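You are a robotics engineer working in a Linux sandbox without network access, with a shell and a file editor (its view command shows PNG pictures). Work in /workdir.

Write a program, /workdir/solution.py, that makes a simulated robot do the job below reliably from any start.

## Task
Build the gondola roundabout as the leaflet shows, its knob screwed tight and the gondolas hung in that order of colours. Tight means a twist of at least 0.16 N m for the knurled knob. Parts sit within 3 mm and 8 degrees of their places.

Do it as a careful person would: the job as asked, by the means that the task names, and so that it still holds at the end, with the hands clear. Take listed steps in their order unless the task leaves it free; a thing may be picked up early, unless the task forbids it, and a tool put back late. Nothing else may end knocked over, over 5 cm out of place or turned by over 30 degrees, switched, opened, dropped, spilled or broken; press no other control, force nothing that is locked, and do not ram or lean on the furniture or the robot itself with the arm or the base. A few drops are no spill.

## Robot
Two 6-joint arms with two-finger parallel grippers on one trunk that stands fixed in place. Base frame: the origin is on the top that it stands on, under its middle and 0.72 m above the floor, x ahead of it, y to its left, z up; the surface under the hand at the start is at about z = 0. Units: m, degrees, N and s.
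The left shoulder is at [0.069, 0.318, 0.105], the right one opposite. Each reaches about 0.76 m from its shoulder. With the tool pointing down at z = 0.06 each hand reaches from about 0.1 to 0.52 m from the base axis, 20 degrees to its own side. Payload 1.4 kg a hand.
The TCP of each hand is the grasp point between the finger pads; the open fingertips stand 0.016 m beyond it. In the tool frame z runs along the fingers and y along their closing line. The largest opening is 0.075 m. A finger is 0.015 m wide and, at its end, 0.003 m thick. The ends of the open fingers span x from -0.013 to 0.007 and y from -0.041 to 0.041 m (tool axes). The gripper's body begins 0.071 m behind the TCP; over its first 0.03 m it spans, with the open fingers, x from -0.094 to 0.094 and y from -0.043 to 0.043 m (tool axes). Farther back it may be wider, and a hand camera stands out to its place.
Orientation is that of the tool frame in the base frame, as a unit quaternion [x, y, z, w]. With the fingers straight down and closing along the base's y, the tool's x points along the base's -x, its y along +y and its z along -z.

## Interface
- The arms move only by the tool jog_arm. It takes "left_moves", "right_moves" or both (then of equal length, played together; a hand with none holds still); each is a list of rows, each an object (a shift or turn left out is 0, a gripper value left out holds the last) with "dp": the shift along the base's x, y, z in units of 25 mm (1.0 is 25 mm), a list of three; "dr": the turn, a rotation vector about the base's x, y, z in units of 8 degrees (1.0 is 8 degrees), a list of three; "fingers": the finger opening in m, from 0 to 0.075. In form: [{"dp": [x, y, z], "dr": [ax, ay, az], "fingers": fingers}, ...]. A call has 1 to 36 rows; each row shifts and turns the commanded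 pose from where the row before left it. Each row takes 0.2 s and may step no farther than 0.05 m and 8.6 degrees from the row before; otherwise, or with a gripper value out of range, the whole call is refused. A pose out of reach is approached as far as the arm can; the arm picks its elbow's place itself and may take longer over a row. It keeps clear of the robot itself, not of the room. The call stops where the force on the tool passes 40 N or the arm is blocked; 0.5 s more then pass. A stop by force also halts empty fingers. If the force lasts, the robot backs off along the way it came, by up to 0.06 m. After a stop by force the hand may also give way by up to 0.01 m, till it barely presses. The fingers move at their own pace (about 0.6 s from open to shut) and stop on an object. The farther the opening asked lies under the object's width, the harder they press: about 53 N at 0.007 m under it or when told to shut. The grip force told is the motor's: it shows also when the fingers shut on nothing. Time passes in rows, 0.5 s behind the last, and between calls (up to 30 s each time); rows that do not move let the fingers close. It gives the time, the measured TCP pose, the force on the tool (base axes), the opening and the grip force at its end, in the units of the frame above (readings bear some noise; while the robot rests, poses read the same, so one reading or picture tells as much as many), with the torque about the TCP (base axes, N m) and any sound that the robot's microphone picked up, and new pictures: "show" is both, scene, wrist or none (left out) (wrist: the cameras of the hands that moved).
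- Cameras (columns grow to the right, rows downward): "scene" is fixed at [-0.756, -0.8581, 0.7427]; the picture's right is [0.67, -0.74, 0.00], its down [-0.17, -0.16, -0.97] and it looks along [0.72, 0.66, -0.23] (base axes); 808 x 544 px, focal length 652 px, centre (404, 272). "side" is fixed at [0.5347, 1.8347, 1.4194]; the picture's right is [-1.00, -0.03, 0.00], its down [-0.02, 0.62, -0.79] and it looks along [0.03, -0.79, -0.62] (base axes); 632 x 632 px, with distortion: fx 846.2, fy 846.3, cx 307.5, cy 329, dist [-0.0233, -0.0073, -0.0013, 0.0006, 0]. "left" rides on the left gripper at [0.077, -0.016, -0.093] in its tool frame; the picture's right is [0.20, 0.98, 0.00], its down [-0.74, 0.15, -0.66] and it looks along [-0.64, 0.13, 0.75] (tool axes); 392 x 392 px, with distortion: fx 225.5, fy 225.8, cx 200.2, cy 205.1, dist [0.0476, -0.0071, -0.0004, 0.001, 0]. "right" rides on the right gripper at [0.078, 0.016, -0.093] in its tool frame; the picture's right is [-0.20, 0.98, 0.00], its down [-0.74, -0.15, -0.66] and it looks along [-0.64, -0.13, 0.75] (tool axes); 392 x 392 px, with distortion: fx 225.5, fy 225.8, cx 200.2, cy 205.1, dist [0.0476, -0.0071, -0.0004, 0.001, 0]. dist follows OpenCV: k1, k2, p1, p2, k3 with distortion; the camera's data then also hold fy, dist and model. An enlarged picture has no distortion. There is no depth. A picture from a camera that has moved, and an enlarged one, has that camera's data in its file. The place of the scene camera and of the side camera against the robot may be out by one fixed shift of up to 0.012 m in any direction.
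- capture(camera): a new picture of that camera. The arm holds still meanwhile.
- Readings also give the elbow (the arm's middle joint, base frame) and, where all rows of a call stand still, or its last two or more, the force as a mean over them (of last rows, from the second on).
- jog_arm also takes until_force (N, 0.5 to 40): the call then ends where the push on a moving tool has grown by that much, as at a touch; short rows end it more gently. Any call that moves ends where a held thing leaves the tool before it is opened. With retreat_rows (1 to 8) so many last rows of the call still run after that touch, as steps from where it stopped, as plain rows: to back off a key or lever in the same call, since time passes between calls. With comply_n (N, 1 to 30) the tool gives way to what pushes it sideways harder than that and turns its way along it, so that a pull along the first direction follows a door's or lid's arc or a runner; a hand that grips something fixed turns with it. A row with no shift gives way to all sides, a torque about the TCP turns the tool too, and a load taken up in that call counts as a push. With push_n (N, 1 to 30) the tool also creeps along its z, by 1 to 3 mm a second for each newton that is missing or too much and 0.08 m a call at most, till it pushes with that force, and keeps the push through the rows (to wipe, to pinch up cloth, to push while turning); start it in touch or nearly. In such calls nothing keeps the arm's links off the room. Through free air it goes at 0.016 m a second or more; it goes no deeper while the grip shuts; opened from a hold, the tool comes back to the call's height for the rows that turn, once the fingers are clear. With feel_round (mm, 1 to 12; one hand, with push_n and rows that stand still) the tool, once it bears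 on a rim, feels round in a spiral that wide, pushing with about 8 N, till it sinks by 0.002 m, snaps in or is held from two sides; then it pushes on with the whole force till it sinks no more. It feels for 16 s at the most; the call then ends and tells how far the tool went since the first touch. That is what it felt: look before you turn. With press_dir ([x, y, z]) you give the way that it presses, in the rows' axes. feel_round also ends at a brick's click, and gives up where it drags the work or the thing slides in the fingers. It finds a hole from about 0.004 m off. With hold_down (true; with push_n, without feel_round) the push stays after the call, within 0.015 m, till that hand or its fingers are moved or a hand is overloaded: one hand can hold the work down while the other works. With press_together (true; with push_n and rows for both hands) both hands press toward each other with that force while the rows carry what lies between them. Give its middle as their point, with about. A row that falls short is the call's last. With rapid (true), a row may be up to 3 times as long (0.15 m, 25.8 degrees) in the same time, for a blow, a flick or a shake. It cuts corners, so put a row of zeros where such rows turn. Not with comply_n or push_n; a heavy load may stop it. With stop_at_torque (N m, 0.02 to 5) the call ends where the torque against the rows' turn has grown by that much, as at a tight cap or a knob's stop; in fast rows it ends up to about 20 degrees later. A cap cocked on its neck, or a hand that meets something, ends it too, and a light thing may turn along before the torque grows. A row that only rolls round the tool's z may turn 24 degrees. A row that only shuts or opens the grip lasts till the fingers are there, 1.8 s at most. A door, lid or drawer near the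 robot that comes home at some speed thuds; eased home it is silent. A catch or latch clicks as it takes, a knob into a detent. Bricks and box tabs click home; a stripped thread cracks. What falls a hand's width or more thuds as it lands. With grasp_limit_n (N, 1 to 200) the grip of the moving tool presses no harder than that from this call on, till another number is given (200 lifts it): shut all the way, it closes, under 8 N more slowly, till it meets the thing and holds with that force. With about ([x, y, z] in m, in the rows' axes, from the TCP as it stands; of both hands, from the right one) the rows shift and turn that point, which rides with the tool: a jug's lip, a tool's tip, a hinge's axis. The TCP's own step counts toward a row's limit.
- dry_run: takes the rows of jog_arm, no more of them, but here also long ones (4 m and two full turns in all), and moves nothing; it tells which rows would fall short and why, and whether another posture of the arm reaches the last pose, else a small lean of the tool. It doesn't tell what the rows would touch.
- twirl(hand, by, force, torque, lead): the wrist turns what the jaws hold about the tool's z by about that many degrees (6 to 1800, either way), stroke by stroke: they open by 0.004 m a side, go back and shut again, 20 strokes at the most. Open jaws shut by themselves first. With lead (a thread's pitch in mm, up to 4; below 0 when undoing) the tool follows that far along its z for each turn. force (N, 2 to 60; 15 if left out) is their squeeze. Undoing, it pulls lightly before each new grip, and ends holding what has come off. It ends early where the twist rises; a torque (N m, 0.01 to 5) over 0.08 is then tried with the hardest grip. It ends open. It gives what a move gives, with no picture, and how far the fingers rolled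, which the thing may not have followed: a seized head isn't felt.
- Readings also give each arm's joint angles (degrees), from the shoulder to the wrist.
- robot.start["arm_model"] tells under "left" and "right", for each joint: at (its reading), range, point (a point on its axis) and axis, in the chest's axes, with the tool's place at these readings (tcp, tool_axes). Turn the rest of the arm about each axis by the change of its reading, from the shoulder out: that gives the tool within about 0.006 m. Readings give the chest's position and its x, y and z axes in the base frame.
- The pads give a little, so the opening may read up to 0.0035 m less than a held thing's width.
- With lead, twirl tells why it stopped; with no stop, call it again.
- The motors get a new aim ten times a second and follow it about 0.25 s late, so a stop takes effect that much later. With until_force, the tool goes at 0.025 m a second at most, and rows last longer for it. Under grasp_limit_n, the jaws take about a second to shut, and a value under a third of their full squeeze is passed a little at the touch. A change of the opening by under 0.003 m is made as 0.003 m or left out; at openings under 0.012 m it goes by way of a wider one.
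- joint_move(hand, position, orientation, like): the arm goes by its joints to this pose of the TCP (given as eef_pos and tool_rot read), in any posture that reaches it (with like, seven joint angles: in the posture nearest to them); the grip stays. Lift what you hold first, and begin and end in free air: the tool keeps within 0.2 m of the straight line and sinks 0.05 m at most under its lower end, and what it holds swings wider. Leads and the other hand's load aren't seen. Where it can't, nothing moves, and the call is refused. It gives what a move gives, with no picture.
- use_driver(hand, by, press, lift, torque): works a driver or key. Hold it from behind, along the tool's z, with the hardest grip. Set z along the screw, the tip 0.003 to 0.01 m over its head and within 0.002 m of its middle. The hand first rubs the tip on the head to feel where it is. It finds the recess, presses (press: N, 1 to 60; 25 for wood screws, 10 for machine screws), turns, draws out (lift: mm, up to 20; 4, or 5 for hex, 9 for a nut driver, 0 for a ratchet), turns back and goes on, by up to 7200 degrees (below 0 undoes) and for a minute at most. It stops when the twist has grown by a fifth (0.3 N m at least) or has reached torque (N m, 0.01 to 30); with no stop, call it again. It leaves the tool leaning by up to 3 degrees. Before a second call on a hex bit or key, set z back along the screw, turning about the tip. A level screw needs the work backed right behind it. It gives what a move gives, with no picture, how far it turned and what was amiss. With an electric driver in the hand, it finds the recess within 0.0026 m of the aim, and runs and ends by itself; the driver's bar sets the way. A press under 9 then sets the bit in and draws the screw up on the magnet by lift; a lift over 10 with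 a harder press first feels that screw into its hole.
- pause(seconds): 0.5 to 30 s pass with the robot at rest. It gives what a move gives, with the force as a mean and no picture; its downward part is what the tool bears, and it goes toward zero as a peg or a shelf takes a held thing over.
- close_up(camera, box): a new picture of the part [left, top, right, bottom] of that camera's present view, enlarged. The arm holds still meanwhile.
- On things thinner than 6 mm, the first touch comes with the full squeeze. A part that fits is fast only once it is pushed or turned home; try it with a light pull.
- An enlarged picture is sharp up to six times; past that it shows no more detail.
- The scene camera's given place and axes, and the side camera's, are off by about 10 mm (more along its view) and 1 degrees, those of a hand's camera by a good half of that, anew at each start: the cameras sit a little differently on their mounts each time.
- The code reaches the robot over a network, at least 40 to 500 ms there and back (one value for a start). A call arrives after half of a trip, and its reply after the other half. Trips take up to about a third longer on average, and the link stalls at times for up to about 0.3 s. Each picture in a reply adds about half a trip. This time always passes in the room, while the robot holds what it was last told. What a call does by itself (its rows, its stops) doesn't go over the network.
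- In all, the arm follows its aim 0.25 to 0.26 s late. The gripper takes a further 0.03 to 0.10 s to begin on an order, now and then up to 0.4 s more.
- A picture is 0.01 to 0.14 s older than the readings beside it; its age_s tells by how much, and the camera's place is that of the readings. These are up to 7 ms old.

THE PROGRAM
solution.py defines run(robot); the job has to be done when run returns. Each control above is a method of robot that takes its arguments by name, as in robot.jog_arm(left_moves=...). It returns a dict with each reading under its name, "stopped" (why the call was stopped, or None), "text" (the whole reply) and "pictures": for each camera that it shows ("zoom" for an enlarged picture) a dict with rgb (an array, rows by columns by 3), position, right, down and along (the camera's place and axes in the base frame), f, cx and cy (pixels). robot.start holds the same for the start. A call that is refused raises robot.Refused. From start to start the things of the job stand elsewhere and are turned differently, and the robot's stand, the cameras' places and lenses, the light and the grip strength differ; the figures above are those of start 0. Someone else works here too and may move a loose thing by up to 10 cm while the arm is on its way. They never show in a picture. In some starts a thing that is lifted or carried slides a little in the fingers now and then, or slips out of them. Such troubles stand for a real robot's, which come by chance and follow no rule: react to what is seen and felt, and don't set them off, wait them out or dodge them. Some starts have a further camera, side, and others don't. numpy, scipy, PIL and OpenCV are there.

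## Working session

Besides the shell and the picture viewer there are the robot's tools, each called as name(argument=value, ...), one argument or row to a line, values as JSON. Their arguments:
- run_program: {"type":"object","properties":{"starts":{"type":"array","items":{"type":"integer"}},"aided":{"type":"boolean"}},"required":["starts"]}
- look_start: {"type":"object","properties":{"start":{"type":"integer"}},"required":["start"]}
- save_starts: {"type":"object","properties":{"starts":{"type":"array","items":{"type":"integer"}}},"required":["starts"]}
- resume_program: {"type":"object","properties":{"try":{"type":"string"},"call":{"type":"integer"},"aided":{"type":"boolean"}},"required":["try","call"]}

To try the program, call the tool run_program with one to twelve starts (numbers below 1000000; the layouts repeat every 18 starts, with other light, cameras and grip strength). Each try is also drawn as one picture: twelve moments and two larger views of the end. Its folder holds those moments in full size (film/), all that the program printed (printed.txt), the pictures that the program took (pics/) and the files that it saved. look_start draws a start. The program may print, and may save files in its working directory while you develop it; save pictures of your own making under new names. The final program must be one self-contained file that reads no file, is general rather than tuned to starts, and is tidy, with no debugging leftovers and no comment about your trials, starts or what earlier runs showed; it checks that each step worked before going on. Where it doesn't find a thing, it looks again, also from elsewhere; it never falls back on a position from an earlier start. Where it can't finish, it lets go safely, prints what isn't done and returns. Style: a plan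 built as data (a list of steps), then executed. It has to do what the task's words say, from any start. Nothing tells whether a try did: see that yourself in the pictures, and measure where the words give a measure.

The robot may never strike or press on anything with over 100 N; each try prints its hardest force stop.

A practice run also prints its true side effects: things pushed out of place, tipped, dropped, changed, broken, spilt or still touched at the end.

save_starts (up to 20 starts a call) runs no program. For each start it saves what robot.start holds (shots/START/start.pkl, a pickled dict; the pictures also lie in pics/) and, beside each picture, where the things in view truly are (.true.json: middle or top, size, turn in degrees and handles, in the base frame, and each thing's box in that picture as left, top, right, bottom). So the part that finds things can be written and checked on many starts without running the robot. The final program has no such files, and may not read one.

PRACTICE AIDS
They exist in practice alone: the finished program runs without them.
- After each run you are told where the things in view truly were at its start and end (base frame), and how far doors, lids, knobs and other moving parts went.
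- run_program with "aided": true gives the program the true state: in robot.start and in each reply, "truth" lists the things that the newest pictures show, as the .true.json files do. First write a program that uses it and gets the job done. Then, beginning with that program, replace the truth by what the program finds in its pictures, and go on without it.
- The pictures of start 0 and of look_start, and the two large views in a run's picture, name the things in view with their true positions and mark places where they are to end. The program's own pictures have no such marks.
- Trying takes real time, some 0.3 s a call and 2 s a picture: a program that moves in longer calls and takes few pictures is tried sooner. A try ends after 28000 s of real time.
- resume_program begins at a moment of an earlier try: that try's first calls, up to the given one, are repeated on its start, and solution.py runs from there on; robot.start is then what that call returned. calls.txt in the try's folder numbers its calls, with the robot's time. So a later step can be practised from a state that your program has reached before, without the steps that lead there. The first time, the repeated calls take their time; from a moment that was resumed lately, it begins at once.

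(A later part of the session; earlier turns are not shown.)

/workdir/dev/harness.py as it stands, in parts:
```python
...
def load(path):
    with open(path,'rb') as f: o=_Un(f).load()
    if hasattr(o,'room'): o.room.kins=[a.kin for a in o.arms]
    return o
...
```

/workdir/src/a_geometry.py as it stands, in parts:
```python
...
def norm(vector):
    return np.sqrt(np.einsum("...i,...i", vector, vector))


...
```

run_program(
  starts=[21,25,26,27,28,30,31,34,19,20],
  aided=true,
)

```text
start 21: the program ran to its end; ended at 1918 s after 1223 calls; force stops 0; side effects: lift gondola red is still touched; picture: runs/036_start21/film.png
truly, at the start (base frame, m): roundabout base middle [0.26, 0.195, 0.098], turned -90.0 degrees; toy fir middle [0.42, 0.526, 0.035], turned 129.0 degrees; toy fir middle [0.33, 0.568, 0.044], turned 83.0 degrees; red slalom flag middle [0.365, 0.414, 0.041], turned -90.0 degrees; blue slalom flag middle [0.365, 0.346, 0.041], turned -90.0 degrees; station house middle [0.179, 0.554, 0.024], turned 147.0 degrees; station roof middle [0.18, 0.44, 0.02], turned -90.0 degrees; long mast sleeve middle [0.192, 0.378, 0.027], turned 113.0 degrees; short mast sleeve middle [0.2, -0.215, 0.021], turned 64.0 degrees; bearing ring middle [0.144, -0.184, 0.014], turned -103.0 degrees; lift wheel middle [0.31, -0.29, 0.021], turned -90.0 degrees; red gondola middle [0.325, 0.42, 0.046], turned -4.0 degrees; yellow gondola middle [0.059, -0.108, 0.037], turned 59.0 degrees; blue gondola middle [0.265, 0.57, 0.046], turned -117.0 degrees; green gondola middle [0.27, -0.131, 0.046], turned -23.0 degrees; orange gondola middle [0.315, 0.476, 0.046], turned -14.0 degrees
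truly, at the end (base frame, m): roundabout base middle [0.26, 0.195, 0.098], turned -90.0 degrees; toy fir middle [0.339, 0.118, 0.054], turned 37.0 degrees; toy fir middle [0.338, 0.273, 0.054], turned 67.0 degrees; red slalom flag middle [0.182, 0.274, 0.051], turned 89.0 degrees; blue slalom flag middle [0.182, 0.118, 0.051], turned -91.0 degrees; station house middle [0.26, 0.196, 0.046], turned 71.0 degrees; station roof middle [0.26, 0.196, 0.072], turned -118.0 degrees; long mast sleeve middle [0.26, 0.195, 0.101], turned 121.0 degrees; short mast sleeve middle [0.26, 0.195, 0.131], turned 117.0 degrees; bearing ring middle [0.26, 0.195, 0.148], turned -49.0 degrees; lift wheel middle [0.26, 0.195, 0.164], turned -28.0 degrees; red gondola middle [0.343, 0.215, 0.358], turned -112.0 degrees; yellow gondola middle [0.196, 0.156, 0.133], turned 178.0 degrees; blue gondola middle [0.264, 0.122, 0.134], turned 121.0 degrees; green gondola middle [0.27, -0.131, 0.046], turned -23.0 degrees; orange gondola middle [0.315, 0.476, 0.046], turned -14.0 degrees
Done: Plug(name='blue flag', socket='near right')
Done: Plug(name='red flag', socket='near left')
Done: Plug(name='fir 1', socket='far right')
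Done: Plug(name='fir 2', socket='far left')
Done: SlideOnMast(name='house', height=21, yaw=0)
Done: SlideOnMast(name='roof', height=51, yaw=0)
Done: SlideOnMast(name='long sleeve', height=73, yaw=0)
Done: SlideOnMast(name='short sleeve', height=109, yaw=0)
Done: SlideOnMast(name='ring', height=133, yaw=0)
Done: SlideOnMast(name='wheel', height=142, yaw=-90)
Done: StartOnThread(name='knob', height=174.5, yaw=0)
Done: Tighten(name='knob', height=166, twist=0.16)
Done: Hang(name='blue gondola', fork=0)
Done: Hang(name='yellow gondola', fork=1)
Hang(name='red gondola', fork=2): the red gondola could not be lined up
Hang(name='red gondola', fork=2): the red gondola could not be set down
Hang(name='red gondola', fork=2): the red gondola could not be set down
Hang(name='red gondola', fork=2): the red gondola could not be set down
Hang(name='red gondola', fork=2): the red gondola could not be set down
Giving up: Hang(name='red gondola', fork=2) failed 5 times
Not done: Hang(name='red gondola', fork=2)
Not done: Hang(name='purple gondola', fork=3)
Not done: Hang(name='orange gondola', fork=4)
Not done: Hang(name='green gondola', fork=5)

start 25: the program ran to its end; ended at 3135 s after 1542 calls; force stops 0; side effects: none; picture: runs/036_start25/film.png
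truly, at the start (base frame, m): roundabout base middle [0.36, 0.145, 0.098], turned -90.0 degrees; toy fir middle [0.432, 0.479, 0.044], turned 96.0 degrees; toy fir middle [0.5, 0.427, 0.044], turned -166.0 degrees; red slalom flag middle [0.465, 0.364, 0.041], turned -90.0 degrees; blue slalom flag middle [0.465, 0.296, 0.041], turned -90.0 degrees; station house middle [0.293, 0.526, 0.024], turned -2.0 degrees; station roof middle [0.188, 0.469, 0.011], turned -112.0 degrees; long mast sleeve middle [0.312, 0.339, 0.027], turned -153.0 degrees; bearing ring middle [0.236, -0.213, 0.014], turned -114.0 degrees; lift wheel middle [0.391, -0.403, 0.021], turned -83.0 degrees; red gondola middle [0.423, 0.296, 0.046], turned 4.0 degrees; yellow gondola middle [0.332, -0.152, 0.046], turned -92.0 degrees; blue gondola middle [0.369, 0.613, 0.017], turned 4.0 degrees; green gondola middle [0.476, -0.217, 0.046], turned -113.0 degrees; orange gondola middle [0.338, 0.452, 0.046], turned -108.0 degrees; purple gondola middle [0.375, 0.295, 0.046], turned -90.0 degrees
truly, at the end (base frame, m): roundabout base middle [0.36, 0.144, 0.098], turned -90.0 degrees; toy fir middle [0.438, 0.067, 0.054], turned 32.0 degrees; toy fir middle [0.439, 0.222, 0.054], turned 178.0 degrees; red slalom flag middle [0.279, 0.219, 0.051], turned -87.0 degrees; blue slalom flag middle [0.283, 0.066, 0.051], turned -87.0 degrees; station house middle [0.361, 0.144, 0.046], turned -70.0 degrees; station roof middle [0.361, 0.144, 0.072], turned 150.0 degrees; long mast sleeve middle [0.36, 0.144, 0.101], turned -178.0 degrees; lift wheel middle [0.361, 0.144, 0.164], turned -34.0 degrees; red gondola middle [0.299, 0.185, 0.137], turned -9.0 degrees; yellow gondola middle [0.293, 0.109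, 0.136], turned -14.0 degrees; blue gondola middle [0.355, 0.067, 0.137], turned -20.0 degrees; green gondola middle [0.425, 0.102, 0.137], turned -52.0 degrees; orange gondola middle [0.429, 0.177, 0.137], turned -108.0 degrees; purple gondola middle [0.366, 0.219, 0.137], turned -156.0 degrees; knurled knob middle [0.36, 0.144, 0.187], turned -97.0 degrees
Done: Plug(name='blue flag', socket='near right')
Done: Plug(name='red flag', socket='near left')
Done: Plug(name='fir 1', socket='far right')
Done: Plug(name='fir 2', socket='far left')
Done: SlideOnMast(name='house', height=21, yaw=0)
Done: SlideOnMast(name='roof', height=51, yaw=0)
Done: SlideOnMast(name='long sleeve', height=73, yaw=0)
Done: SlideOnMast(name='short sleeve', height=109, yaw=0)
Done: SlideOnMast(name='ring', height=133, yaw=0)
SlideOnMast(name='wheel', height=142, yaw=-90): the wheel is not where it should be
SlideOnMast(name='wheel', height=142, yaw=-90): the wheel is not where it should be
SlideOnMast(name='wheel', height=142, yaw=-90): the wheel and its place are not both to be seen
SlideOnMast(name='wheel', height=142, yaw=-90): the wheel is not where it should be
Done: SlideOnMast(name='wheel', height=142, yaw=-90)
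Done: StartOnThread(name='knob', height=174.5, yaw=0)
Done: Tighten(name='knob', height=166, twist=0.16)
Done: Hang(name='blue gondola', fork=0)
Done: Hang(name='yellow gondola', fork=1)
Done: Hang(name='red gondola', fork=2)
Done: Hang(name='purple gondola', fork=3)
Done: Hang(name='orange gondola', fork=4)
Done: Hang(name='green gondola', fork=5)

start 26: the program ran to its end; ended at 1533 s after 731 calls; force stops 0; side effects: none; picture: runs/036_start26/film.png
truly, at the start (base frame, m): roundabout base middle [0.36, 0.195, 0.098], turned -90.0 degrees; toy fir middle [0.482, 0.554, 0.044], turned 107.0 degrees; toy fir middle [0.501, 0.495, 0.044], turned 141.0 degrees; red slalom flag middle [0.465, 0.414, 0.041], turned -90.0 degrees; blue slalom flag middle [0.465, 0.346, 0.041], turned -90.0 degrees; station house middle [0.402, 0.464, 0.024], turned -41.0 degrees; station roof middle [0.314, 0.461, 0.02], turned 179.0 degrees; long mast sleeve middle [0.28, 0.355, 0.027], turned -90.0 degrees; short mast sleeve middle [0.201, -0.133, 0.01], turned -90.0 degrees; lift wheel middle [0.4, -0.38, 0.021], turned 14.0 degrees; red gondola middle [0.558, 0.38, 0.017], turned 102.0 degrees; yellow gondola middle [0.35, -0.157, 0.046], turned 71.0 degrees; blue gondola middle [0.286, 0.564, 0.046], turned 3.0 degrees; green gondola middle [0.486, -0.19, 0.046], turned 12.0 degrees; orange gondola middle [0.425, 0.373, 0.046], turned -170.0 degrees; purple gondola middle [0.382, 0.584, 0.046], turned -142.0 degrees
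truly, at the end (base frame, m): roundabout base middle [0.36, 0.195, 0.098], turned -90.0 degrees; toy fir middle [0.439, 0.117, 0.054], turned 70.0 degrees; toy fir middle [0.438, 0.274, 0.054], turned 121.0 degrees; red slalom flag middle [0.283, 0.273, 0.051], turned -90.0 degrees; blue slalom flag middle [0.283, 0.117, 0.051], turned -90.0 degrees; station house middle [0.36, 0.195, 0.046], turned -74.0 degrees; station roof middle [0.361, 0.195, 0.072], turned 125.0 degrees; long mast sleeve middle [0.359, 0.195, 0.101], turned -91.0 degrees; short mast sleeve middle [0.36, 0.194, 0.131], turned -52.0 degrees; bearing ring middle [0.124, -0.257, 0.005], turned 63.0 degrees; lift wheel middle [0.4, -0.38, 0.021], turned 14.0 degrees; red gondola middle [0.558, 0.38, 0.017], turned 102.0 degrees; yellow gondola middle [0.35, -0.157, 0.046], turned 71.0 degrees; blue gondola middle [0.286, 0.564, 0.046], turned 3.0 degrees; green gondola middle [0.486, -0.19, 0.046], turned 12.0 degrees; orange gondola middle [0.425, 0.373, 0.046], turned -170.0 degrees
Done: Plug(name='blue flag', socket='near right')
Done: Plug(name='red flag', socket='near left')
Done: Plug(name='fir 1', socket='far right')
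Done: Plug(name='fir 2', socket='far left')
Done: SlideOnMast(name='house', height=21, yaw=0)
Done: SlideOnMast(name='roof', height=51, yaw=0)
Done: SlideOnMast(name='long sleeve', height=73, yaw=0)
Done: SlideOnMast(name='short sleeve', height=109, yaw=0)
SlideOnMast(name='ring', height=133, yaw=0): the left arm was stopped: left hand out of reach, approached as far as the arm can
SlideOnMast(name='ring', height=133, yaw=0): the left arm was stopped: left hand out of reach, approached as far as the arm can
SlideOnMast(name='ring', height=133, yaw=0): the fingers did not close on the ring
SlideOnMast(name='ring', height=133, yaw=0): no way to hold the ring was found
SlideOnMast(name='ring', height=133, yaw=0): no way to hold the ring was found
Giving up: SlideOnMast(name='ring', height=133, yaw=0) failed 5 times
Not done: SlideOnMast(name='ring', height=133, yaw=0)
Not done: SlideOnMast(name='wheel', height=142, yaw=-90)
Not done: StartOnThread(name='knob', height=174.5, yaw=0)
Not done: Tighten(name='knob', height=166, twist=0.16)
Not done: Hang(name='blue gondola', fork=0)
Not done: Hang(name='yellow gondola', fork=1)
Not done: Hang(name='red gondola', fork=2)
Not done: Hang(name='purple gondola', fork=3)
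Not done: Hang(name='orange gondola', fork=4)
Not done: Hang(name='green gondola', fork=5)

start 27: the program ran to its end; ended at 3064 s after 1408 calls; force stops 0; side effects: none; picture: runs/036_start27/film.png
truly, at the start (base frame, m): roundabout base middle [0.26, 0.195, 0.098], turned -90.0 degrees; toy fir middle [0.226, 0.367, 0.044], turned 22.0 degrees; toy fir middle [0.42, 0.415, 0.035], turned 13.0 degrees; red slalom flag middle [0.365, 0.414, 0.041], turned -90.0 degrees; blue slalom flag middle [0.365, 0.346, 0.041], turned -90.0 degrees; station house middle [0.145, 0.543, 0.024], turned 173.0 degrees; station roof middle [0.18, 0.44, 0.02], turned -90.0 degrees; long mast sleeve middle [0.18, 0.355, 0.027], turned -90.0 degrees; short mast sleeve middle [0.138, -0.181, 0.021], turned 132.0 degrees; bearing ring middle [-0.007, -0.131, 0.005], turned -157.0 degrees; lift wheel middle [0.31, -0.29, 0.021], turned -90.0 degrees; red gondola middle [0.328, 0.391, 0.046], turned 3.0 degrees; yellow gondola middle [0.195, -0.129, 0.046], turned -139.0 degrees; blue gondola middle [0.296, 0.658, 0.017], turned -5.0 degrees; green gondola middle [0.223, 0.057, 0.046], turned -63.0 degrees; orange gondola middle [0.251, 0.466, 0.046], turned 179.0 degrees
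truly, at the end (base frame, m): roundabout base middle [0.26, 0.195, 0.098], turned -90.0 degrees; toy fir middle [0.339, 0.273, 0.054], turned -26.0 degrees; toy fir middle [0.339, 0.116, 0.054], turned -47.0 degrees; red slalom flag middle [0.182, 0.274, 0.051], turned 89.0 degrees; blue slalom flag middle [0.185, 0.114, 0.051], turned -92.0 degrees; station house middle [0.26, 0.195, 0.046], turned 80.0 degrees; station roof middle [0.259, 0.195, 0.072], turned -114.0 degrees; long mast sleeve middle [0.26, 0.196, 0.101], turned -169.0 degrees; short mast sleeve middle [0.26, 0.195, 0.131], turned 170.0 degrees; bearing ring middle [0.26, 0.195, 0.147], turned -30.0 degrees; lift wheel middle [0.26, 0.195, 0.164], turned -30.0 degrees; red gondola middle [0.328, 0.391, 0.046], turned 3.0 degrees; yellow gondola middle [0.195, -0.129, 0.046], turned -139.0 degrees; blue gondola middle [0.259, 0.126, 0.136], turned -118.0 degrees; green gondola middle [0.223, 0.057, 0.046], turned -63.0 degrees; orange gondola middle [0.251, 0.466, 0.046], turned 179.0 degrees
Done: Plug(name='blue flag', socket='near right')
Done: Plug(name='red flag', socket='near left')
Done: Plug(name='fir 1', socket='far right')
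Done: Plug(name='fir 2', socket='far left')
Done: SlideOnMast(name='house', height=21, yaw=0)
Done: SlideOnMast(name='roof', height=51, yaw=0)
Done: SlideOnMast(name='long sleeve', height=73, yaw=0)
Done: SlideOnMast(name='short sleeve', height=109, yaw=0)
Done: SlideOnMast(name='ring', height=133, yaw=0)
Done: SlideOnMast(name='wheel', height=142, yaw=-90)
Done: StartOnThread(name='knob', height=174.5, yaw=0)
Done: Tighten(name='knob', height=166, twist=0.16)
Hang(name='blue gondola', fork=0): the blue gondola is not in its place
Hang(name='blue gondola', fork=0): the blue gondola is not in its place
Hang(name='blue gondola', fork=0): the blue gondola is not in its place
Hang(name='blue gondola', fork=0): the blue gondola is not in its place
Hang(name='blue gondola', fork=0): the blue gondola is not in its place
Giving up: Hang(name='blue gondola', fork=0) failed 5 times
Not done: Hang(name='blue gondola', fork=0)
Not done: Hang(name='yellow gondola', fork=1)
Not done: Hang(name='red gondola', fork=2)
Not done: Hang(name='purple gondola', fork=3)
Not done: Hang(name='orange gondola', fork=4)
Not done: Hang(name='green gondola', fork=5)

start 28: the program ran to its end; ended at 2766 s after 1448 calls; force stops 0; side effects: none; picture: runs/036_start28/film.png
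truly, at the start (base frame, m): roundabout base middle [0.36, 0.195, 0.098], turned -90.0 degrees; toy fir middle [0.451, 0.542, 0.044], turned -41.0 degrees; toy fir middle [0.432, 0.396, 0.044], turned -5.0 degrees; red slalom flag middle [0.465, 0.414, 0.041], turned -90.0 degrees; blue slalom flag middle [0.465, 0.346, 0.041], turned -90.0 degrees; station house middle [0.306, 0.579, 0.024], turned -151.0 degrees; station roof middle [0.28, 0.44, 0.02], turned -90.0 degrees; long mast sleeve middle [0.28, 0.355, 0.027], turned -90.0 degrees; short mast sleeve middle [0.142, -0.206, 0.012], turned 117.0 degrees; bearing ring middle [0.303, -0.211, 0.014], turned -148.0 degrees; lift wheel middle [0.4, -0.383, 0.021], turned -177.0 degrees; red gondola middle [0.154, 0.57, 0.017], turned 91.0 degrees; yellow gondola middle [0.359, -0.22, 0.046], turned -64.0 degrees; blue gondola middle [0.367, 0.359, 0.046], turned -15.0 degrees; green gondola middle [0.487, -0.197, 0.046], turned 59.0 degrees; orange gondola middle [0.58, 0.543, 0.017], turned 98.0 degrees
truly, at the end (base frame, m): roundabout base middle [0.36, 0.194, 0.098], turned -90.0 degrees; toy fir middle [0.441, 0.275, 0.053], turned -45.0 degrees; toy fir middle [0.437, 0.116, 0.054], turned -51.0 degrees; red slalom flag middle [0.285, 0.275, 0.051], turned -89.0 degrees; blue slalom flag middle [0.282, 0.116, 0.051], turned -98.0 degrees; station house middle [0.36, 0.193, 0.046], turned 128.0 degrees; station roof middle [0.36, 0.194, 0.072], turned -132.0 degrees; long mast sleeve middle [0.36, 0.193, 0.101], turned -123.0 degrees; short mast sleeve middle [0.36, 0.193, 0.131], turned -171.0 degrees; bearing ring middle [0.36, 0.193, 0.147], turned -111.0 degrees; lift wheel middle [0.36, 0.194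, 0.164], turned -92.0 degrees; red gondola middle [0.296, 0.234, 0.136], turned 150.0 degrees; yellow gondola middle [0.293, 0.156, 0.137], turned 12.0 degrees; blue gondola middle [0.359, 0.118, 0.137], turned -92.0 degrees; green gondola middle [0.426, 0.154, 0.137], turned 126.0 degrees; orange gondola middle [0.427, 0.229, 0.137], turned -148.0 degrees
Plug(name='blue flag', socket='near right'): the blue flag slipped out of the left hand
Done: Plug(name='blue flag', socket='near right')
Done: Plug(name='red flag', socket='near left')
Done: Plug(name='fir 1', socket='far right')
Done: Plug(name='fir 2', socket='far left')
SlideOnMast(name='house', height=21, yaw=0): the house slipped out of the left hand
Done: SlideOnMast(name='house', height=21, yaw=0)
Done: SlideOnMast(name='roof', height=51, yaw=0)
Done: SlideOnMast(name='long sleeve', height=73, yaw=0)
Done: SlideOnMast(name='short sleeve', height=109, yaw=0)
Done: SlideOnMast(name='ring', height=133, yaw=0)
Done: SlideOnMast(name='wheel', height=142, yaw=-90)
Done: StartOnThread(name='knob', height=174.5, yaw=0)
Done: Tighten(name='knob', height=166, twist=0.16)
Hang(name='blue gondola', fork=0): the left arm finds no free way
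Done: Hang(name='blue gondola', fork=0)
Done: Hang(name='yellow gondola', fork=1)
Done: Hang(name='red gondola', fork=2)
Done: Hang(name='purple gondola', fork=3)
Done: Hang(name='orange gondola', fork=4)
Done: Hang(name='green gondola', fork=5)

start 30: the program ran to its end; ended at 2229 s after 1113 calls; force stops 0; side effects: none; picture: runs/036_start30/film.png
truly, at the start (base frame, m): roundabout base middle [0.31, 0.145, 0.098], turned -90.0 degrees; toy fir middle [0.444, 0.513, 0.044], turned -42.0 degrees; toy fir middle [0.457, 0.295, 0.044], turned 53.0 degrees; red slalom flag middle [0.415, 0.364, 0.041], turned -90.0 degrees; blue slalom flag middle [0.415, 0.296, 0.041], turned -90.0 degrees; station house middle [0.202, 0.514, 0.024], turned 62.0 degrees; station roof middle [0.23, 0.39, 0.02], turned -90.0 degrees; long mast sleeve middle [0.23, 0.305, 0.027], turned -90.0 degrees; short mast sleeve middle [0.226, -0.288, 0.021], turned 174.0 degrees; bearing ring middle [0.255, -0.221, 0.014], turned 171.0 degrees; lift wheel middle [0.277, -0.434, 0.021], turned -137.0 degrees; red gondola middle [0.315, 0.313, 0.046], turned 24.0 degrees; yellow gondola middle [0.305, -0.18, 0.046], turned -90.0 degrees; blue gondola middle [0.338, 0.491, 0.046], turned 42.0 degrees; green gondola middle [0.282, -0.131, 0.046], turned 89.0 degrees; orange gondola middle [0.308, 0.43, 0.046], turned 111.0 degrees
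truly, at the end (base frame, m): roundabout base middle [0.31, 0.145, 0.098], turned -90.0 degrees; toy fir middle [0.389, 0.223, 0.054], turned -84.0 degrees; toy fir middle [0.388, 0.067, 0.054], turned 4.0 degrees; red slalom flag middle [0.233, 0.223, 0.051], turned -91.0 degrees; blue slalom flag middle [0.232, 0.068, 0.051], turned -91.0 degrees; station house middle [0.31, 0.145, 0.046], turned -39.0 degrees; station roof middle [0.31, 0.146, 0.072], turned -174.0 degrees; long mast sleeve middle [0.311, 0.145, 0.101], turned -78.0 degrees; short mast sleeve middle [0.31, 0.144, 0.131], turned -153.0 degrees; bearing ring middle [0.31, 0.145, 0.147], turned -151.0 degrees; lift wheel middle [0.311, 0.145, 0.164], turned -32.0 degrees; red gondola middle [0.246, 0.185, 0.137], turned -8.0 degrees; yellow gondola middle [0.245, 0.108, 0.137], turned -10.0 degrees; blue gondola middle [0.31, 0.07, 0.137], turned -93.0 degrees; green gondola middle [0.376, 0.106, 0.137], turned 129.0 degrees; orange gondola middle [0.378, 0.18, 0.137], turned 102.0 degrees
Done: Plug(name='blue flag', socket='near right')
Done: Plug(name='red flag', socket='near left')
Done: Plug(name='fir 1', socket='far right')
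Done: Plug(name='fir 2', socket='far left')
Done: SlideOnMast(name='house', height=21, yaw=0)
Done: SlideOnMast(name='roof', height=51, yaw=0)
Done: SlideOnMast(name='long sleeve', height=73, yaw=0)
Done: SlideOnMast(name='short sleeve', height=109, yaw=0)
SlideOnMast(name='ring', height=133, yaw=0): the ring is not where it should be
Done: SlideOnMast(name='ring', height=133, yaw=0)
Done: SlideOnMast(name='wheel', height=142, yaw=-90)
Done: StartOnThread(name='knob', height=174.5, yaw=0)
Done: Tighten(name='knob', height=166, twist=0.16)
Done: Hang(name='blue gondola', fork=0)
Hang(name='yellow gondola', fork=1): the left arm cannot reach there
Done: Hang(name='yellow gondola', fork=1)
Done: Hang(name='red gondola', fork=2)
Done: Hang(name='purple gondola', fork=3)
Done: Hang(name='orange gondola', fork=4)
Done: Hang(name='green gondola', fork=5)

start 31: the program ran to its end; ended at 2333 s after 1092 calls; force stops 0; side effects: none; picture: runs/036_start31/film.png
truly, at the start (base frame, m): roundabout base middle [0.31, 0.145, 0.098], turned -90.0 degrees; toy fir middle [0.468, 0.295, 0.035], turned 119.0 degrees; toy fir middle [0.364, 0.544, 0.035], turned 77.0 degrees; red slalom flag middle [0.415, 0.364, 0.041], turned -90.0 degrees; blue slalom flag middle [0.415, 0.296, 0.041], turned -90.0 degrees; station house middle [0.27, 0.495, 0.024], turned 92.0 degrees; station roof middle [0.23, 0.39, 0.02], turned -90.0 degrees; long mast sleeve middle [0.104, 0.453, 0.018], turned -176.0 degrees; short mast sleeve middle [0.242, -0.338, 0.021], turned -45.0 degrees; bearing ring middle [0.243, -0.283, 0.014], turned -162.0 degrees; lift wheel middle [0.36, -0.34, 0.021], turned -90.0 degrees; red gondola middle [0.273, 0.29, 0.046], turned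 28.0 degrees; yellow gondola middle [0.279, -0.154, 0.046], turned -72.0 degrees; blue gondola middle [0.453, 0.488, 0.046], turned 148.0 degrees; green gondola middle [0.373, -0.183, 0.046], turned -68.0 degrees; orange gondola middle [0.348, 0.288, 0.046], turned 6.0 degrees
truly, at the end (base frame, m): roundabout base middle [0.31, 0.146, 0.098], turned -91.0 degrees; toy fir middle [0.386, 0.067, 0.054], turned 116.0 degrees; toy fir middle [0.389, 0.223, 0.054], turned 28.0 degrees; red slalom flag middle [0.232, 0.224, 0.051], turned -91.0 degrees; blue slalom flag middle [0.231, 0.069, 0.051], turned -92.0 degrees; station house middle [0.309, 0.146, 0.046], turned 4.0 degrees; station roof middle [0.31, 0.146, 0.072], turned -173.0 degrees; long mast sleeve middle [0.309, 0.145, 0.101], turned 45.0 degrees; short mast sleeve middle [0.309, 0.145, 0.131], turned 51.0 degrees; bearing ring middle [0.309, 0.145, 0.147], turned -117.0 degrees; lift wheel middle [0.309, 0.146, 0.164], turned -31.0 degrees; red gondola middle [0.273, 0.29, 0.046], turned 28.0 degrees; yellow gondola middle [0.279, -0.154, 0.046], turned -72.0 degrees; blue gondola middle [0.49, 0.053, 0.017], turned 8.0 degrees; green gondola middle [0.373, -0.183, 0.046], turned -68.0 degrees; orange gondola middle [0.348, 0.288, 0.046], turned 6.0 degrees
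Done: Plug(name='blue flag', socket='near right')
Done: Plug(name='red flag', socket='near left')
Done: Plug(name='fir 1', socket='far right')
Done: Plug(name='fir 2', socket='far left')
Done: SlideOnMast(name='house', height=21, yaw=0)
Done: SlideOnMast(name='roof', height=51, yaw=0)
Done: SlideOnMast(name='long sleeve', height=73, yaw=0)
Done: SlideOnMast(name='short sleeve', height=109, yaw=0)
Done: SlideOnMast(name='ring', height=133, yaw=0)
SlideOnMast(name='wheel', height=142, yaw=-90): the wheel slipped out of the left hand
Done: SlideOnMast(name='wheel', height=142, yaw=-90)
Done: StartOnThread(name='knob', height=174.5, yaw=0)
Done: Tighten(name='knob', height=166, twist=0.16)
Hang(name='blue gondola', fork=0): the blue gondola slipped out of the left hand
Hang(name='blue gondola', fork=0): no way to hold the blue gondola was found
Hang(name='blue gondola', fork=0): no way to hold the blue gondola was found
Hang(name='blue gondola', fork=0): no way to hold the blue gondola was found
Hang(name='blue gondola', fork=0): no way to hold the blue gondola was found
Giving up: Hang(name='blue gondola', fork=0) failed 5 times
Not done: Hang(name='blue gondola', fork=0)
Not done: Hang(name='yellow gondola', fork=1)
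Not done: Hang(name='red gondola', fork=2)
Not done: Hang(name='purple gondola', fork=3)
Not done: Hang(name='orange gondola', fork=4)
Not done: Hang(name='green gondola', fork=5)

start 34: the program ran to its end; ended at 2253 s after 1127 calls; force stops 0; side effects: none; picture: runs/036_start34/film.png
truly, at the start (base frame, m): roundabout base middle [0.31, 0.345, 0.098], turned -90.0 degrees; toy fir middle [0.448, 0.741, 0.035], turned 63.0 degrees; toy fir middle [0.469, 0.507, 0.035], turned -101.0 degrees; red slalom flag middle [0.415, 0.564, 0.041], turned -90.0 degrees; blue slalom flag middle [0.415, 0.496, 0.041], turned -90.0 degrees; station house middle [0.23, 0.748, 0.021], turned 41.0 degrees; station roof middle [0.23, 0.59, 0.02], turned -90.0 degrees; long mast sleeve middle [0.013, 0.541, 0.018], turned 123.0 degrees; short mast sleeve middle [0.145, -0.187, 0.012], turned 41.0 degrees; bearing ring middle [0.112, 0.0, 0.005], turned 6.0 degrees; lift wheel middle [0.295, -0.234, 0.021], turned 170.0 degrees; red gondola middle [0.459, 0.617, 0.046], turned 101.0 degrees; yellow gondola middle [0.305, 0.02, 0.046], turned -90.0 degrees; blue gondola middle [0.344, 0.698, 0.046], turned 170.0 degrees; green gondola middle [0.28, 0.071, 0.046], turned -84.0 degrees; orange gondola middle [0.358, 0.636, 0.046], turned 70.0 degrees
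truly, at the end (base frame, m): roundabout base middle [0.31, 0.345, 0.098], turned -90.0 degrees; toy fir middle [0.389, 0.423, 0.054], turned 18.0 degrees; toy fir middle [0.388, 0.268, 0.054], turned -114.0 degrees; red slalom flag middle [0.232, 0.423, 0.051], turned -91.0 degrees; blue slalom flag middle [0.231, 0.268, 0.051], turned -92.0 degrees; station house middle [0.31, 0.345, 0.046], turned -39.0 degrees; station roof middle [0.309, 0.345, 0.072], turned -138.0 degrees; long mast sleeve middle [0.309, 0.346, 0.101], turned 29.0 degrees; short mast sleeve middle [0.31, 0.345, 0.131], turned -164.0 degrees; bearing ring middle [0.31, 0.345, 0.147], turned 112.0 degrees; lift wheel middle [0.31, 0.345, 0.164], turned -90.0 degrees; red gondola middle [0.245, 0.382, 0.136], turned 35.0 degrees; yellow gondola middle [0.245, 0.308, 0.136], turned 0.0 degrees; blue gondola middle [0.31, 0.271, 0.137], turned 39.0 degrees; green gondola middle [0.377, 0.309, 0.137], turned -62.0 degrees; orange gondola middle [0.376, 0.385, 0.137], turned 50.0 degrees
Done: Plug(name='blue flag', socket='near right')
Done: Plug(name='red flag', socket='near left')
Done: Plug(name='fir 1', socket='far right')
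Done: Plug(name='fir 2', socket='far left')
Done: SlideOnMast(name='house', height=21, yaw=0)
Done: SlideOnMast(name='roof', height=51, yaw=0)
Done: SlideOnMast(name='long sleeve', height=73, yaw=0)
Done: SlideOnMast(name='short sleeve', height=109, yaw=0)
Done: SlideOnMast(name='ring', height=133, yaw=0)
Done: SlideOnMast(name='wheel', height=142, yaw=-90)
StartOnThread(name='knob', height=174.5, yaw=0): the left arm was stopped: left hand out of reach, approached as far as the arm can
Done: StartOnThread(name='knob', height=174.5, yaw=0)
Done: Tighten(name='knob', height=166, twist=0.16)
Done: Hang(name='blue gondola', fork=0)
Done: Hang(name='yellow gondola', fork=1)
Done: Hang(name='red gondola', fork=2)
Done: Hang(name='purple gondola', fork=3)
Done: Hang(name='orange gondola', fork=4)
Done: Hang(name='green gondola', fork=5)

start 19: the program ran to its end; ended at 2845 s after 1282 calls; force stops 0; side effects: none; picture: runs/036_start19/film.png
truly, at the start (base frame, m): roundabout base middle [0.26, 0.195, 0.098], turned -90.0 degrees; toy fir middle [0.403, 0.565, 0.044], turned 150.0 degrees; toy fir middle [0.403, 0.482, 0.044], turned -42.0 degrees; red slalom flag middle [0.365, 0.414, 0.041], turned -90.0 degrees; blue slalom flag middle [0.365, 0.346, 0.041], turned -90.0 degrees; station house middle [0.124, 0.555, 0.023], turned -109.0 degrees; station roof middle [0.18, 0.44, 0.02], turned -90.0 degrees; long mast sleeve middle [0.207, 0.337, 0.027], turned -117.0 degrees; short mast sleeve middle [0.192, -0.201, 0.021], turned -66.0 degrees; bearing ring middle [0.151, -0.172, 0.014], turned -78.0 degrees; lift wheel middle [0.285, -0.324, 0.021], turned -93.0 degrees; red gondola middle [0.321, 0.359, 0.046], turned -91.0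 degrees; yellow gondola middle [0.253, -0.145, 0.046], turned 25.0 degrees; blue gondola middle [0.258, 0.583, 0.046], turned 151.0 degrees; green gondola middle [0.325, -0.135, 0.046], turned 48.0 degrees; orange gondola middle [0.481, 0.346, 0.017], turned -90.0 degrees
truly, at the end (base frame, m): roundabout base middle [0.26, 0.195, 0.098], turned -90.0 degrees; toy fir middle [0.339, 0.274, 0.054], turned 125.0 degrees; toy fir middle [0.338, 0.117, 0.054], turned -84.0 degrees; red slalom flag middle [0.182, 0.273, 0.051], turned 89.0 degrees; blue slalom flag middle [0.182, 0.118, 0.051], turned -90.0 degrees; station house middle [0.26, 0.196, 0.046], turned 103.0 degrees; station roof middle [0.26, 0.195, 0.072], turned -131.0 degrees; long mast sleeve middle [0.26, 0.195, 0.101], turned 162.0 degrees; short mast sleeve middle [0.261, 0.195, 0.131], turned -25.0 degrees; bearing ring middle [0.26, 0.196, 0.147], turned -32.0 degrees; lift wheel middle [0.26, 0.196, 0.164], turned 31.0 degrees; red gondola middle [0.195, 0.233, 0.134], turned -106.0 degrees; yellow gondola middle [0.197, 0.156, 0.133], turned 89.0 degrees; blue gondola middle [0.264, 0.121, 0.137], turned 11.0 degrees; green gondola middle [0.325, -0.135, 0.046], turned 48.0 degrees; orange gondola middle [0.481, 0.346, 0.017], turned -90.0 degrees
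Done: Plug(name='blue flag', socket='near right')
Done: Plug(name='red flag', socket='near left')
Done: Plug(name='fir 1', socket='far right')
Done: Plug(name='fir 2', socket='far left')
Done: SlideOnMast(name='house', height=21, yaw=0)
Done: SlideOnMast(name='roof', height=51, yaw=0)
Done: SlideOnMast(name='long sleeve', height=73, yaw=0)
Done: SlideOnMast(name='short sleeve', height=109, yaw=0)
Done: SlideOnMast(name='ring', height=133, yaw=0)
Done: SlideOnMast(name='wheel', height=142, yaw=-90)
StartOnThread(name='knob', height=174.5, yaw=0): the right arm finds no free way
Done: StartOnThread(name='knob', height=174.5, yaw=0)
Done: Tighten(name='knob', height=166, twist=0.16)
Done: Hang(name='blue gondola', fork=0)
Done: Hang(name='yellow gondola', fork=1)
Hang(name='red gondola', fork=2): the left arm finds no free way
Done: Hang(name='red gondola', fork=2)
Done: Hang(name='purple gondola', fork=3)
Hang(name='orange gondola', fork=4): no way to hold the orange gondola was found
Hang(name='orange gondola', fork=4): no way to hold the orange gondola was found
Hang(name='orange gondola', fork=4): no way to hold the orange gondola was found
Hang(name='orange gondola', fork=4): no way to hold the orange gondola was found
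Hang(name='orange gondola', fork=4): no way to hold the orange gondola was found
Giving up: Hang(name='orange gondola', fork=4) failed 5 times
Not done: Hang(name='orange gondola', fork=4)
Not done: Hang(name='green gondola', fork=5)

start 20: the program ran to its end; ended at 3477 s after 1477 calls; force stops 0; side effects: none; picture: runs/036_start20/film.png
truly, at the start (base frame, m): roundabout base middle [0.36, 0.145, 0.098], turned -90.0 degrees; toy fir middle [0.519, 0.489, 0.035], turned 86.0 degrees; toy fir middle [0.519, 0.436, 0.035], turned 26.0 degrees; red slalom flag middle [0.465, 0.364, 0.041], turned -90.0 degrees; blue slalom flag middle [0.465, 0.296, 0.041], turned -90.0 degrees; station house middle [0.362, 0.412, 0.024], turned 104.0 degrees; station roof middle [0.28, 0.39, 0.02], turned -90.0 degrees; long mast sleeve middle [0.28, 0.305, 0.027], turned -90.0 degrees; short mast sleeve middle [0.201, -0.275, 0.01], turned 102.0 degrees; bearing ring middle [0.272, -0.323, 0.014], turned -105.0 degrees; lift wheel middle [0.412, -0.393, 0.021], turned 92.0 degrees; red gondola middle [0.447, 0.461, 0.046], turned -28.0 degrees; yellow gondola middle [0.317, -0.156, 0.046], turned -118.0 degrees; blue gondola middle [0.36, 0.601, 0.017], turned 3.0 degrees; green gondola middle [0.429, -0.21, 0.046], turned 142.0 degrees; orange gondola middle [0.506, 0.376, 0.046], turned -102.0 degrees
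truly, at the end (base frame, m): roundabout base middle [0.36, 0.145, 0.098], turned -90.0 degrees; toy fir middle [0.438, 0.067, 0.054], turned 55.0 degrees; toy fir middle [0.438, 0.223, 0.054], turned -40.0 degrees; red slalom flag middle [0.282, 0.223, 0.051], turned -91.0 degrees; blue slalom flag middle [0.282, 0.067, 0.051], turned -89.0 degrees; station house middle [0.359, 0.145, 0.046], turned 61.0 degrees; station roof middle [0.36, 0.145, 0.072], turned -149.0 degrees; long mast sleeve middle [0.361, 0.145, 0.101], turned -125.0 degrees; short mast sleeve middle [0.36, 0.145, 0.131], turned 70.0 degrees; bearing ring middle [0.36, 0.144, 0.147], turned -68.0 degrees; lift wheel middle [0.36, 0.145, 0.164], turned -152.0 degrees; red gondola middle [0.296, 0.186, 0.136], turned -77.0 degrees; yellow gondola middle [0.293, 0.111, 0.133], turned -45.0 degrees; blue gondola middle [0.358, 0.07, 0.135], turned -27.0 degrees; green gondola middle [0.429, -0.21, 0.046], turned 142.0 degrees; orange gondola middle [0.506, 0.376, 0.046], turned -102.0 degrees
Done: Plug(name='blue flag', socket='near right')
Done: Plug(name='red flag', socket='near left')
Done: Plug(name='fir 1', socket='far right')
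Done: Plug(name='fir 2', socket='far left')
Done: SlideOnMast(name='house', height=21, yaw=0)
Done: SlideOnMast(name='roof', height=51, yaw=0)
Done: SlideOnMast(name='long sleeve', height=73, yaw=0)
Done: SlideOnMast(name='short sleeve', height=109, yaw=0)
Done: SlideOnMast(name='ring', height=133, yaw=0)
SlideOnMast(name='wheel', height=142, yaw=-90): the wheel is not where it should be
SlideOnMast(name='wheel', height=142, yaw=-90): the wheel and its place are not both to be seen
SlideOnMast(name='wheel', height=142, yaw=-90): the wheel is not where it should be
SlideOnMast(name='wheel', height=142, yaw=-90): the wheel is not where it should be
Done: SlideOnMast(name='wheel', height=142, yaw=-90)
Done: StartOnThread(name='knob', height=174.5, yaw=0)
Done: Tighten(name='knob', height=166, twist=0.16)
Done: Hang(name='blue gondola', fork=0)
Done: Hang(name='yellow gondola', fork=1)
Done: Hang(name='red gondola', fork=2)
Hang(name='purple gondola', fork=3): no way to hold the purple gondola was found
Hang(name='purple gondola', fork=3): no way to hold the purple gondola was found
Hang(name='purple gondola', fork=3): no way to hold the purple gondola was found
Hang(name='purple gondola', fork=3): no way to hold the purple gondola was found
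Hang(name='purple gondola', fork=3): no way to hold the purple gondola was found
Giving up: Hang(name='purple gondola', fork=3) failed 5 times
Not done: Hang(name='purple gondola', fork=3)
Not done: Hang(name='orange gondola', fork=4)
Not done: Hang(name='green gondola', fork=5)
```

```bash
cd /workdir
cat > dev/th.py <<'E'
# truth history of things: th.py run name [lo hi]
import pickle,sys,numpy as np
def calls(run):
    f=open(f'/workdir/runs/{run}/calls.pkl','rb')
    while True:
        try: yield pickle.load(f)
        except EOFError: return
if __name__=='__main__':
    run,name=sys.argv[1:3];lo,hi=map(int,sys.argv[3:5]) if len(sys.argv)>4 else (0,1e9);thr=float(sys.argv[5]) if len(sys.argv)>5 else 1.5;last=[]
    for n,fn,k,r,aims in calls(run):
        for t in r.get('truth') or []:
            if name in t['name'] and lo<=n<=hi:
                c=np.array(t['centre'])
                if not any(np.linalg.norm(c-o)<thr*.001 and abs((t.get('tilt') or 0)-ot)<2*thr for o,ot in last[-2 if 'fir' in name else -1:]):
                    last.append((c,t.get('tilt') or 0));print(n,fn,c.round(4).tolist(),t.get('yaw'),t.get('tilt'))
E
for s in 25 27 28; do echo "--$s"; grep -a "=====" runs/036_start$s/log.txt | awk '{printf "%s %s|", $1,$5 $6}' | sed "s/(name=//g; s/'//g"; echo; done
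python dev/th.py 036_start25 "red slalom" | tail -4; echo; python dev/th.py 036_start27 "blue slalom" | tail -4; echo;  python dev/th.py 036_start28 "red slalom" | tail -4; echo; python dev/th.py 036_start28 "fir" | tail -6
```

```text
--25
[137 Plugblueflag,|[176 Plugredflag,|[209 Plugfir1,|[246 Plugfir2,|[278 SlideOnMasthouse,height=21,|[314 SlideOnMastroof,height=51,|[344 SlideOnMastlongsleeve,|[380 SlideOnMastshortsleeve,|[426 SlideOnMastring,height=133,|[460 SlideOnMastwheel,height=142,|[482 SlideOnMastwheel,height=142,|[566 SlideOnMastwheel,height=142,|[731 SlideOnMastwheel,height=142,|[804 SlideOnMastwheel,height=142,|[894 StartOnThreadknob,height=174.5,|[952 Tightenknob,height=166,|[1257 Hangbluegondola,|[1321 Hangyellowgondola,|[1366 Hangredgondola,|[1408 Hangpurplegondola,|[1446 Hangorangegondola,|[1483 Hanggreengondola,|
--27
[131 Plugblueflag,|[174 Plugredflag,|[206 Plugfir1,|[240 Plugfir2,|[275 SlideOnMasthouse,height=21,|[309 SlideOnMastroof,height=51,|[338 SlideOnMastlongsleeve,|[371 SlideOnMastshortsleeve,|[404 SlideOnMastring,height=133,|[437 SlideOnMastwheel,height=142,|[484 StartOnThreadknob,height=174.5,|[530 Tightenknob,height=166,|[686 Hangbluegondola,|[765 Hangbluegondola,|[933 Hangbluegondola,|[1111 Hangbluegondola,|[1242 Hangbluegondola,|
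--28
[146 Plugblueflag,|[161 Plugblueflag,|[261 Plugredflag,|[294 Plugfir1,|[329 Plugfir2,|[360 SlideOnMasthouse,height=21,|[373 SlideOnMasthouse,height=21,|[472 SlideOnMastroof,height=51,|[504 SlideOnMastlongsleeve,|[536 SlideOnMastshortsleeve,|[581 SlideOnMastring,height=133,|[614 SlideOnMastwheel,height=142,|[665 StartOnThreadknob,height=174.5,|[716 Tightenknob,height=166,|[1041 Hangbluegondola,|[1053 Hangbluegondola,|[1168 Hangyellowgondola,|[1213 Hangredgondola,|[1253 Hangpurplegondola,|[1297 Hangorangegondola,|[1385 Hanggreengondola,|
196 jog_arm [0.282, 0.223, 0.067] -89.0 1
199 jog_arm [0.283, 0.223, 0.059] -89.0 0
202 jog_arm [0.283, 0.223, 0.051] -89.0 0
942 jog_arm [0.279, 0.22, 0.051] -88.0 9

150 jog_arm [0.182, 0.115, 0.067] -90.0 0
156 jog_arm [0.182, 0.116, 0.058] -90.0 0
159 jog_arm [0.181, 0.118, 0.051] -91.0 0
160 jog_arm [0.185, 0.114, 0.051] -92.0 8

280 jog_arm [0.281, 0.273, 0.068] -90.0 0
284 jog_arm [0.283, 0.273, 0.057] -90.0 0
287 jog_arm [0.282, 0.273, 0.051] -90.0 0
706 jog_arm [0.284, 0.275, 0.051] -89.0 10

350 jog_arm [0.439, 0.273, 0.062] -59.0 0
353 jog_arm [0.437, 0.272, 0.054] -57.0 0
353 jog_arm [0.438, 0.117, 0.054] -51.0 0
706 jog_arm [0.44, 0.276, 0.054] -45.0 10
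708 close_up [0.436, 0.116, 0.054] -51.0 1
1024 jog_arm [0.441, 0.275, 0.053] -45.0 11
```

```bash
cd /workdir && cat > dev/lg.sh <<'E'
#!/bin/bash
# lg.sh run lo hi : log lines
awk -v lo=$2 -v hi=$3 '{n=substr($1,2)+0} n>=lo&&n<=hi' /workdir/runs/$1/log.txt | grep -av "regain\|TRUTH" | cut -c1-${4:-200}
E
chmod +x dev/lg.sh; cat > dev/cl.py <<'E'
# cl.py run lo hi [thing]: calls with force and truth of a thing
from th import *
run=sys.argv[1];lo,hi=map(int,sys.argv[2:4]);names=sys.argv[4:]
for n,fn,k,r,aims in calls(run):
    if lo<=n<=hi:
        h='left' if 'left_moves' in k or k.get('hand')=='left' or k.get('camera')=='left' else 'right'
        T=[(t['name'].split()[-1],t['centre'],t.get('yaw'),t.get('tilt')) for t in r.get('truth') or [] if any(x in t['name'] for x in names)]
        if fn in('close_up','capture'): print(n,fn,h,*T);continue
        print(n,fn[:3],h[0],len(k.get(h+'_moves',[])),r[h+'_eef_pos'],r[h+'_opening'],r[h+'_contact_force'],r[h+'_torque'],r['stopped'] or '',*T)
E
dev/lg.sh 036_start28 690 712; python dev/cl.py 036_start28 700 708 base; python dev/cl.py 036_start25 937 944 base;  python dev/cl.py 036_start27 158 161 "blue slalom"
```

```text
[690 t1412 c121] NOTE head pan, tilt [8.1, 51.1]
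[690 t1412 c121] down [1.38, -0.17, 2.51] mm [-0.4, -0.2, 0.3] deg
[691 t1413 c121] NOTE head pan, tilt [8.1, 51.1]
[692 t1414 c121] NOTE head pan, tilt [8.1, 51.1]
[692 t1414 c121] gripped 0.029 0.03 60.3 [0.29, 0.12, -0.5] mm [-0.05, 0.27, 0.03] deg
[693 t1416 c121] NOTE head pan, tilt [8.1, 51.1]
[694 t1417 c121] NOTE head pan, tilt [8.1, 51.1]
[695 t1420 c121] NOTE head pan, tilt [8.1, 51.1]
[696 t1422 c121] NOTE head pan, tilt [8.1, 51.1]
[697 t1423 c121] NOTE head pan, tilt [8.1, 51.1]
[698 t1428 c121] NOTE head pan, tilt [8.1, 51.1]
[700 t1428 c122] measure [(0.61, 0.42), (0.67, 0.49)] [1.47, -1.27, 2.11] mm [1.96, -1.24, -1.94] deg [[1.0, 0.3, 0.9], [-0.2, -1.5, 1.2]] [-0.  0.  0.]
[700 t1428 c122]   miss [ 4.705 -0.755 16.713] 3.16
[701 t1431 c122] NOTE head pan, tilt [8.1, 51.1]
[702 t1433 c122] NOTE head pan, tilt [8.1, 51.1]
[703 t1434 c122] NOTE head pan, tilt [8.1, 51.1]
[705 t1434 c122] measure [(0.65, 0.42)] [-0.39, 0.03, -0.22] mm [-1.44, -1.46, 1.2] deg [[-0.0, -0.0, -0.0], [-0.2, -0.2, -1.2]] [-0.  0.  0.]
[705 t1434 c122]   miss [-0.377 -0.089 -0.4  ] 2.131
[706 t1437 c122] NOTE head pan, tilt [8.1, 51.1]
[708 t1437 c122] measure [(0.66, 0.4)] [0.56, -0.04, -0.52] mm [1.98, 0.37, 0.76] deg [[0.5, -1.3, -0.9], [0.0, 0.3, -0.3]] [-0.  0.  0.]
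[708 t1437 c122] entered [ 0.357  0.689 -2.634] [-0.63, -3.19, 3.09] [0.68, 0.01, 0.03]
[709 t1439 c122] NOTE head pan, tilt [8.1, 51.1]
[709 t1439 c122] low [-0.78, -0.2, 0.18] mm [0.48, -2.37, 113.54] deg [-2.03, -2.39, -1.28] [0.42, -0.36, 0.01]
[710 t1442 c122] NOTE head pan, tilt [8.1, 51.1]
[711 t1443 c122] NOTE head pan, tilt [8.1, 51.1]
[712 t1446 c122] NOTE head pan, tilt [8.1, 51.1]
700 close_up left ('base', [0.36, 0.195, 0.098], -90.0, 0)
701 jog l 7 [0.3545, 0.1969, 0.2076] 0.0289 [1.9, -0.5, 0.9] [0.06, 0.02, 0.01]  ('base', [0.36, 0.195, 0.098], -90.0, 0)
702 jog l 3 [0.3532, 0.1981, 0.2067] 0.0289 [0.1, -0.1, -0.4] [-0.02, -0.01, -0.01]  ('base', [0.36, 0.195, 0.098], -90.0, 0)
703 jog l 3 [0.3545, 0.1976, 0.2072] 0.0289 [0.3, -1.4, -0.6] [-0.01, 0.0, 0.01]  ('base', [0.36, 0.195, 0.098], -90.0, 0)
704 close_up right ('base', [0.36, 0.195, 0.098], -90.0, 0)
705 close_up left ('base', [0.36, 0.195, 0.098], -90.0, 0)
706 jog l 7 [0.3544, 0.1981, 0.2009] 0.0292 [-1.5, -4.0, 2.9] [0.68, 0.01, 0.03]  ('base', [0.359, 0.195, 0.098], -90.0, 0)
707 close_up right ('base', [0.359, 0.195, 0.098], -90.0, 0)
708 close_up left ('base', [0.359, 0.194, 0.098], -90.0, 0)
937 close_up left ('base', [0.36, 0.145, 0.098], -90.0, 0)
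938 jog l 3 [0.3544, 0.1439, 0.2212] 0.0281 [0.3, 0.2, 0.0] [0.0, -0.02, -0.01]  ('base', [0.36, 0.145, 0.098], -90.0, 0)
939 jog l 3 [0.3539, 0.1444, 0.2208] 0.0281 [0.7, 0.8, -0.6] [-0.01, -0.04, -0.04]  ('base', [0.36, 0.145, 0.098], -90.0, 0)
940 close_up right ('base', [0.36, 0.145, 0.098], -90.0, 0)
941 close_up left ('base', [0.36, 0.145, 0.098], -90.0, 0)
942 jog l 7 [0.3534, 0.1438, 0.2128] 0.0275 [1.3, 0.4, 3.4] [-0.26, 0.28, -0.03]  ('base', [0.36, 0.145, 0.098], -90.0, 0)
943 close_up right ('base', [0.36, 0.145, 0.098], -90.0, 0)
944 close_up left ('base', [0.36, 0.145, 0.098], -90.0, 0)
158 close_up left ('flag', [0.182, 0.116, 0.058], -90.0, 0)
159 jog l 5 [0.1759, 0.1169, 0.0828] 0.0252 [1.0, 0.4, 3.2] [0.02, 0.0, 0.01]  ('flag', [0.181, 0.118, 0.051], -91.0, 0)
160 jog l 1 [0.1765, 0.1162, 0.0816] 0.0361 [0.2, -1.0, 0.7] [0.03, 0.04, 0.01]  ('flag', [0.185, 0.114, 0.051], -92.0, 8)
161 jog l 5 [0.177, 0.1174, 0.1106] 0.0361 [-0.7, 0.5, 0.3] [-0.01, -0.03, 0.03]  ('flag', [0.185, 0.114, 0.051], -92.0, 9)
```

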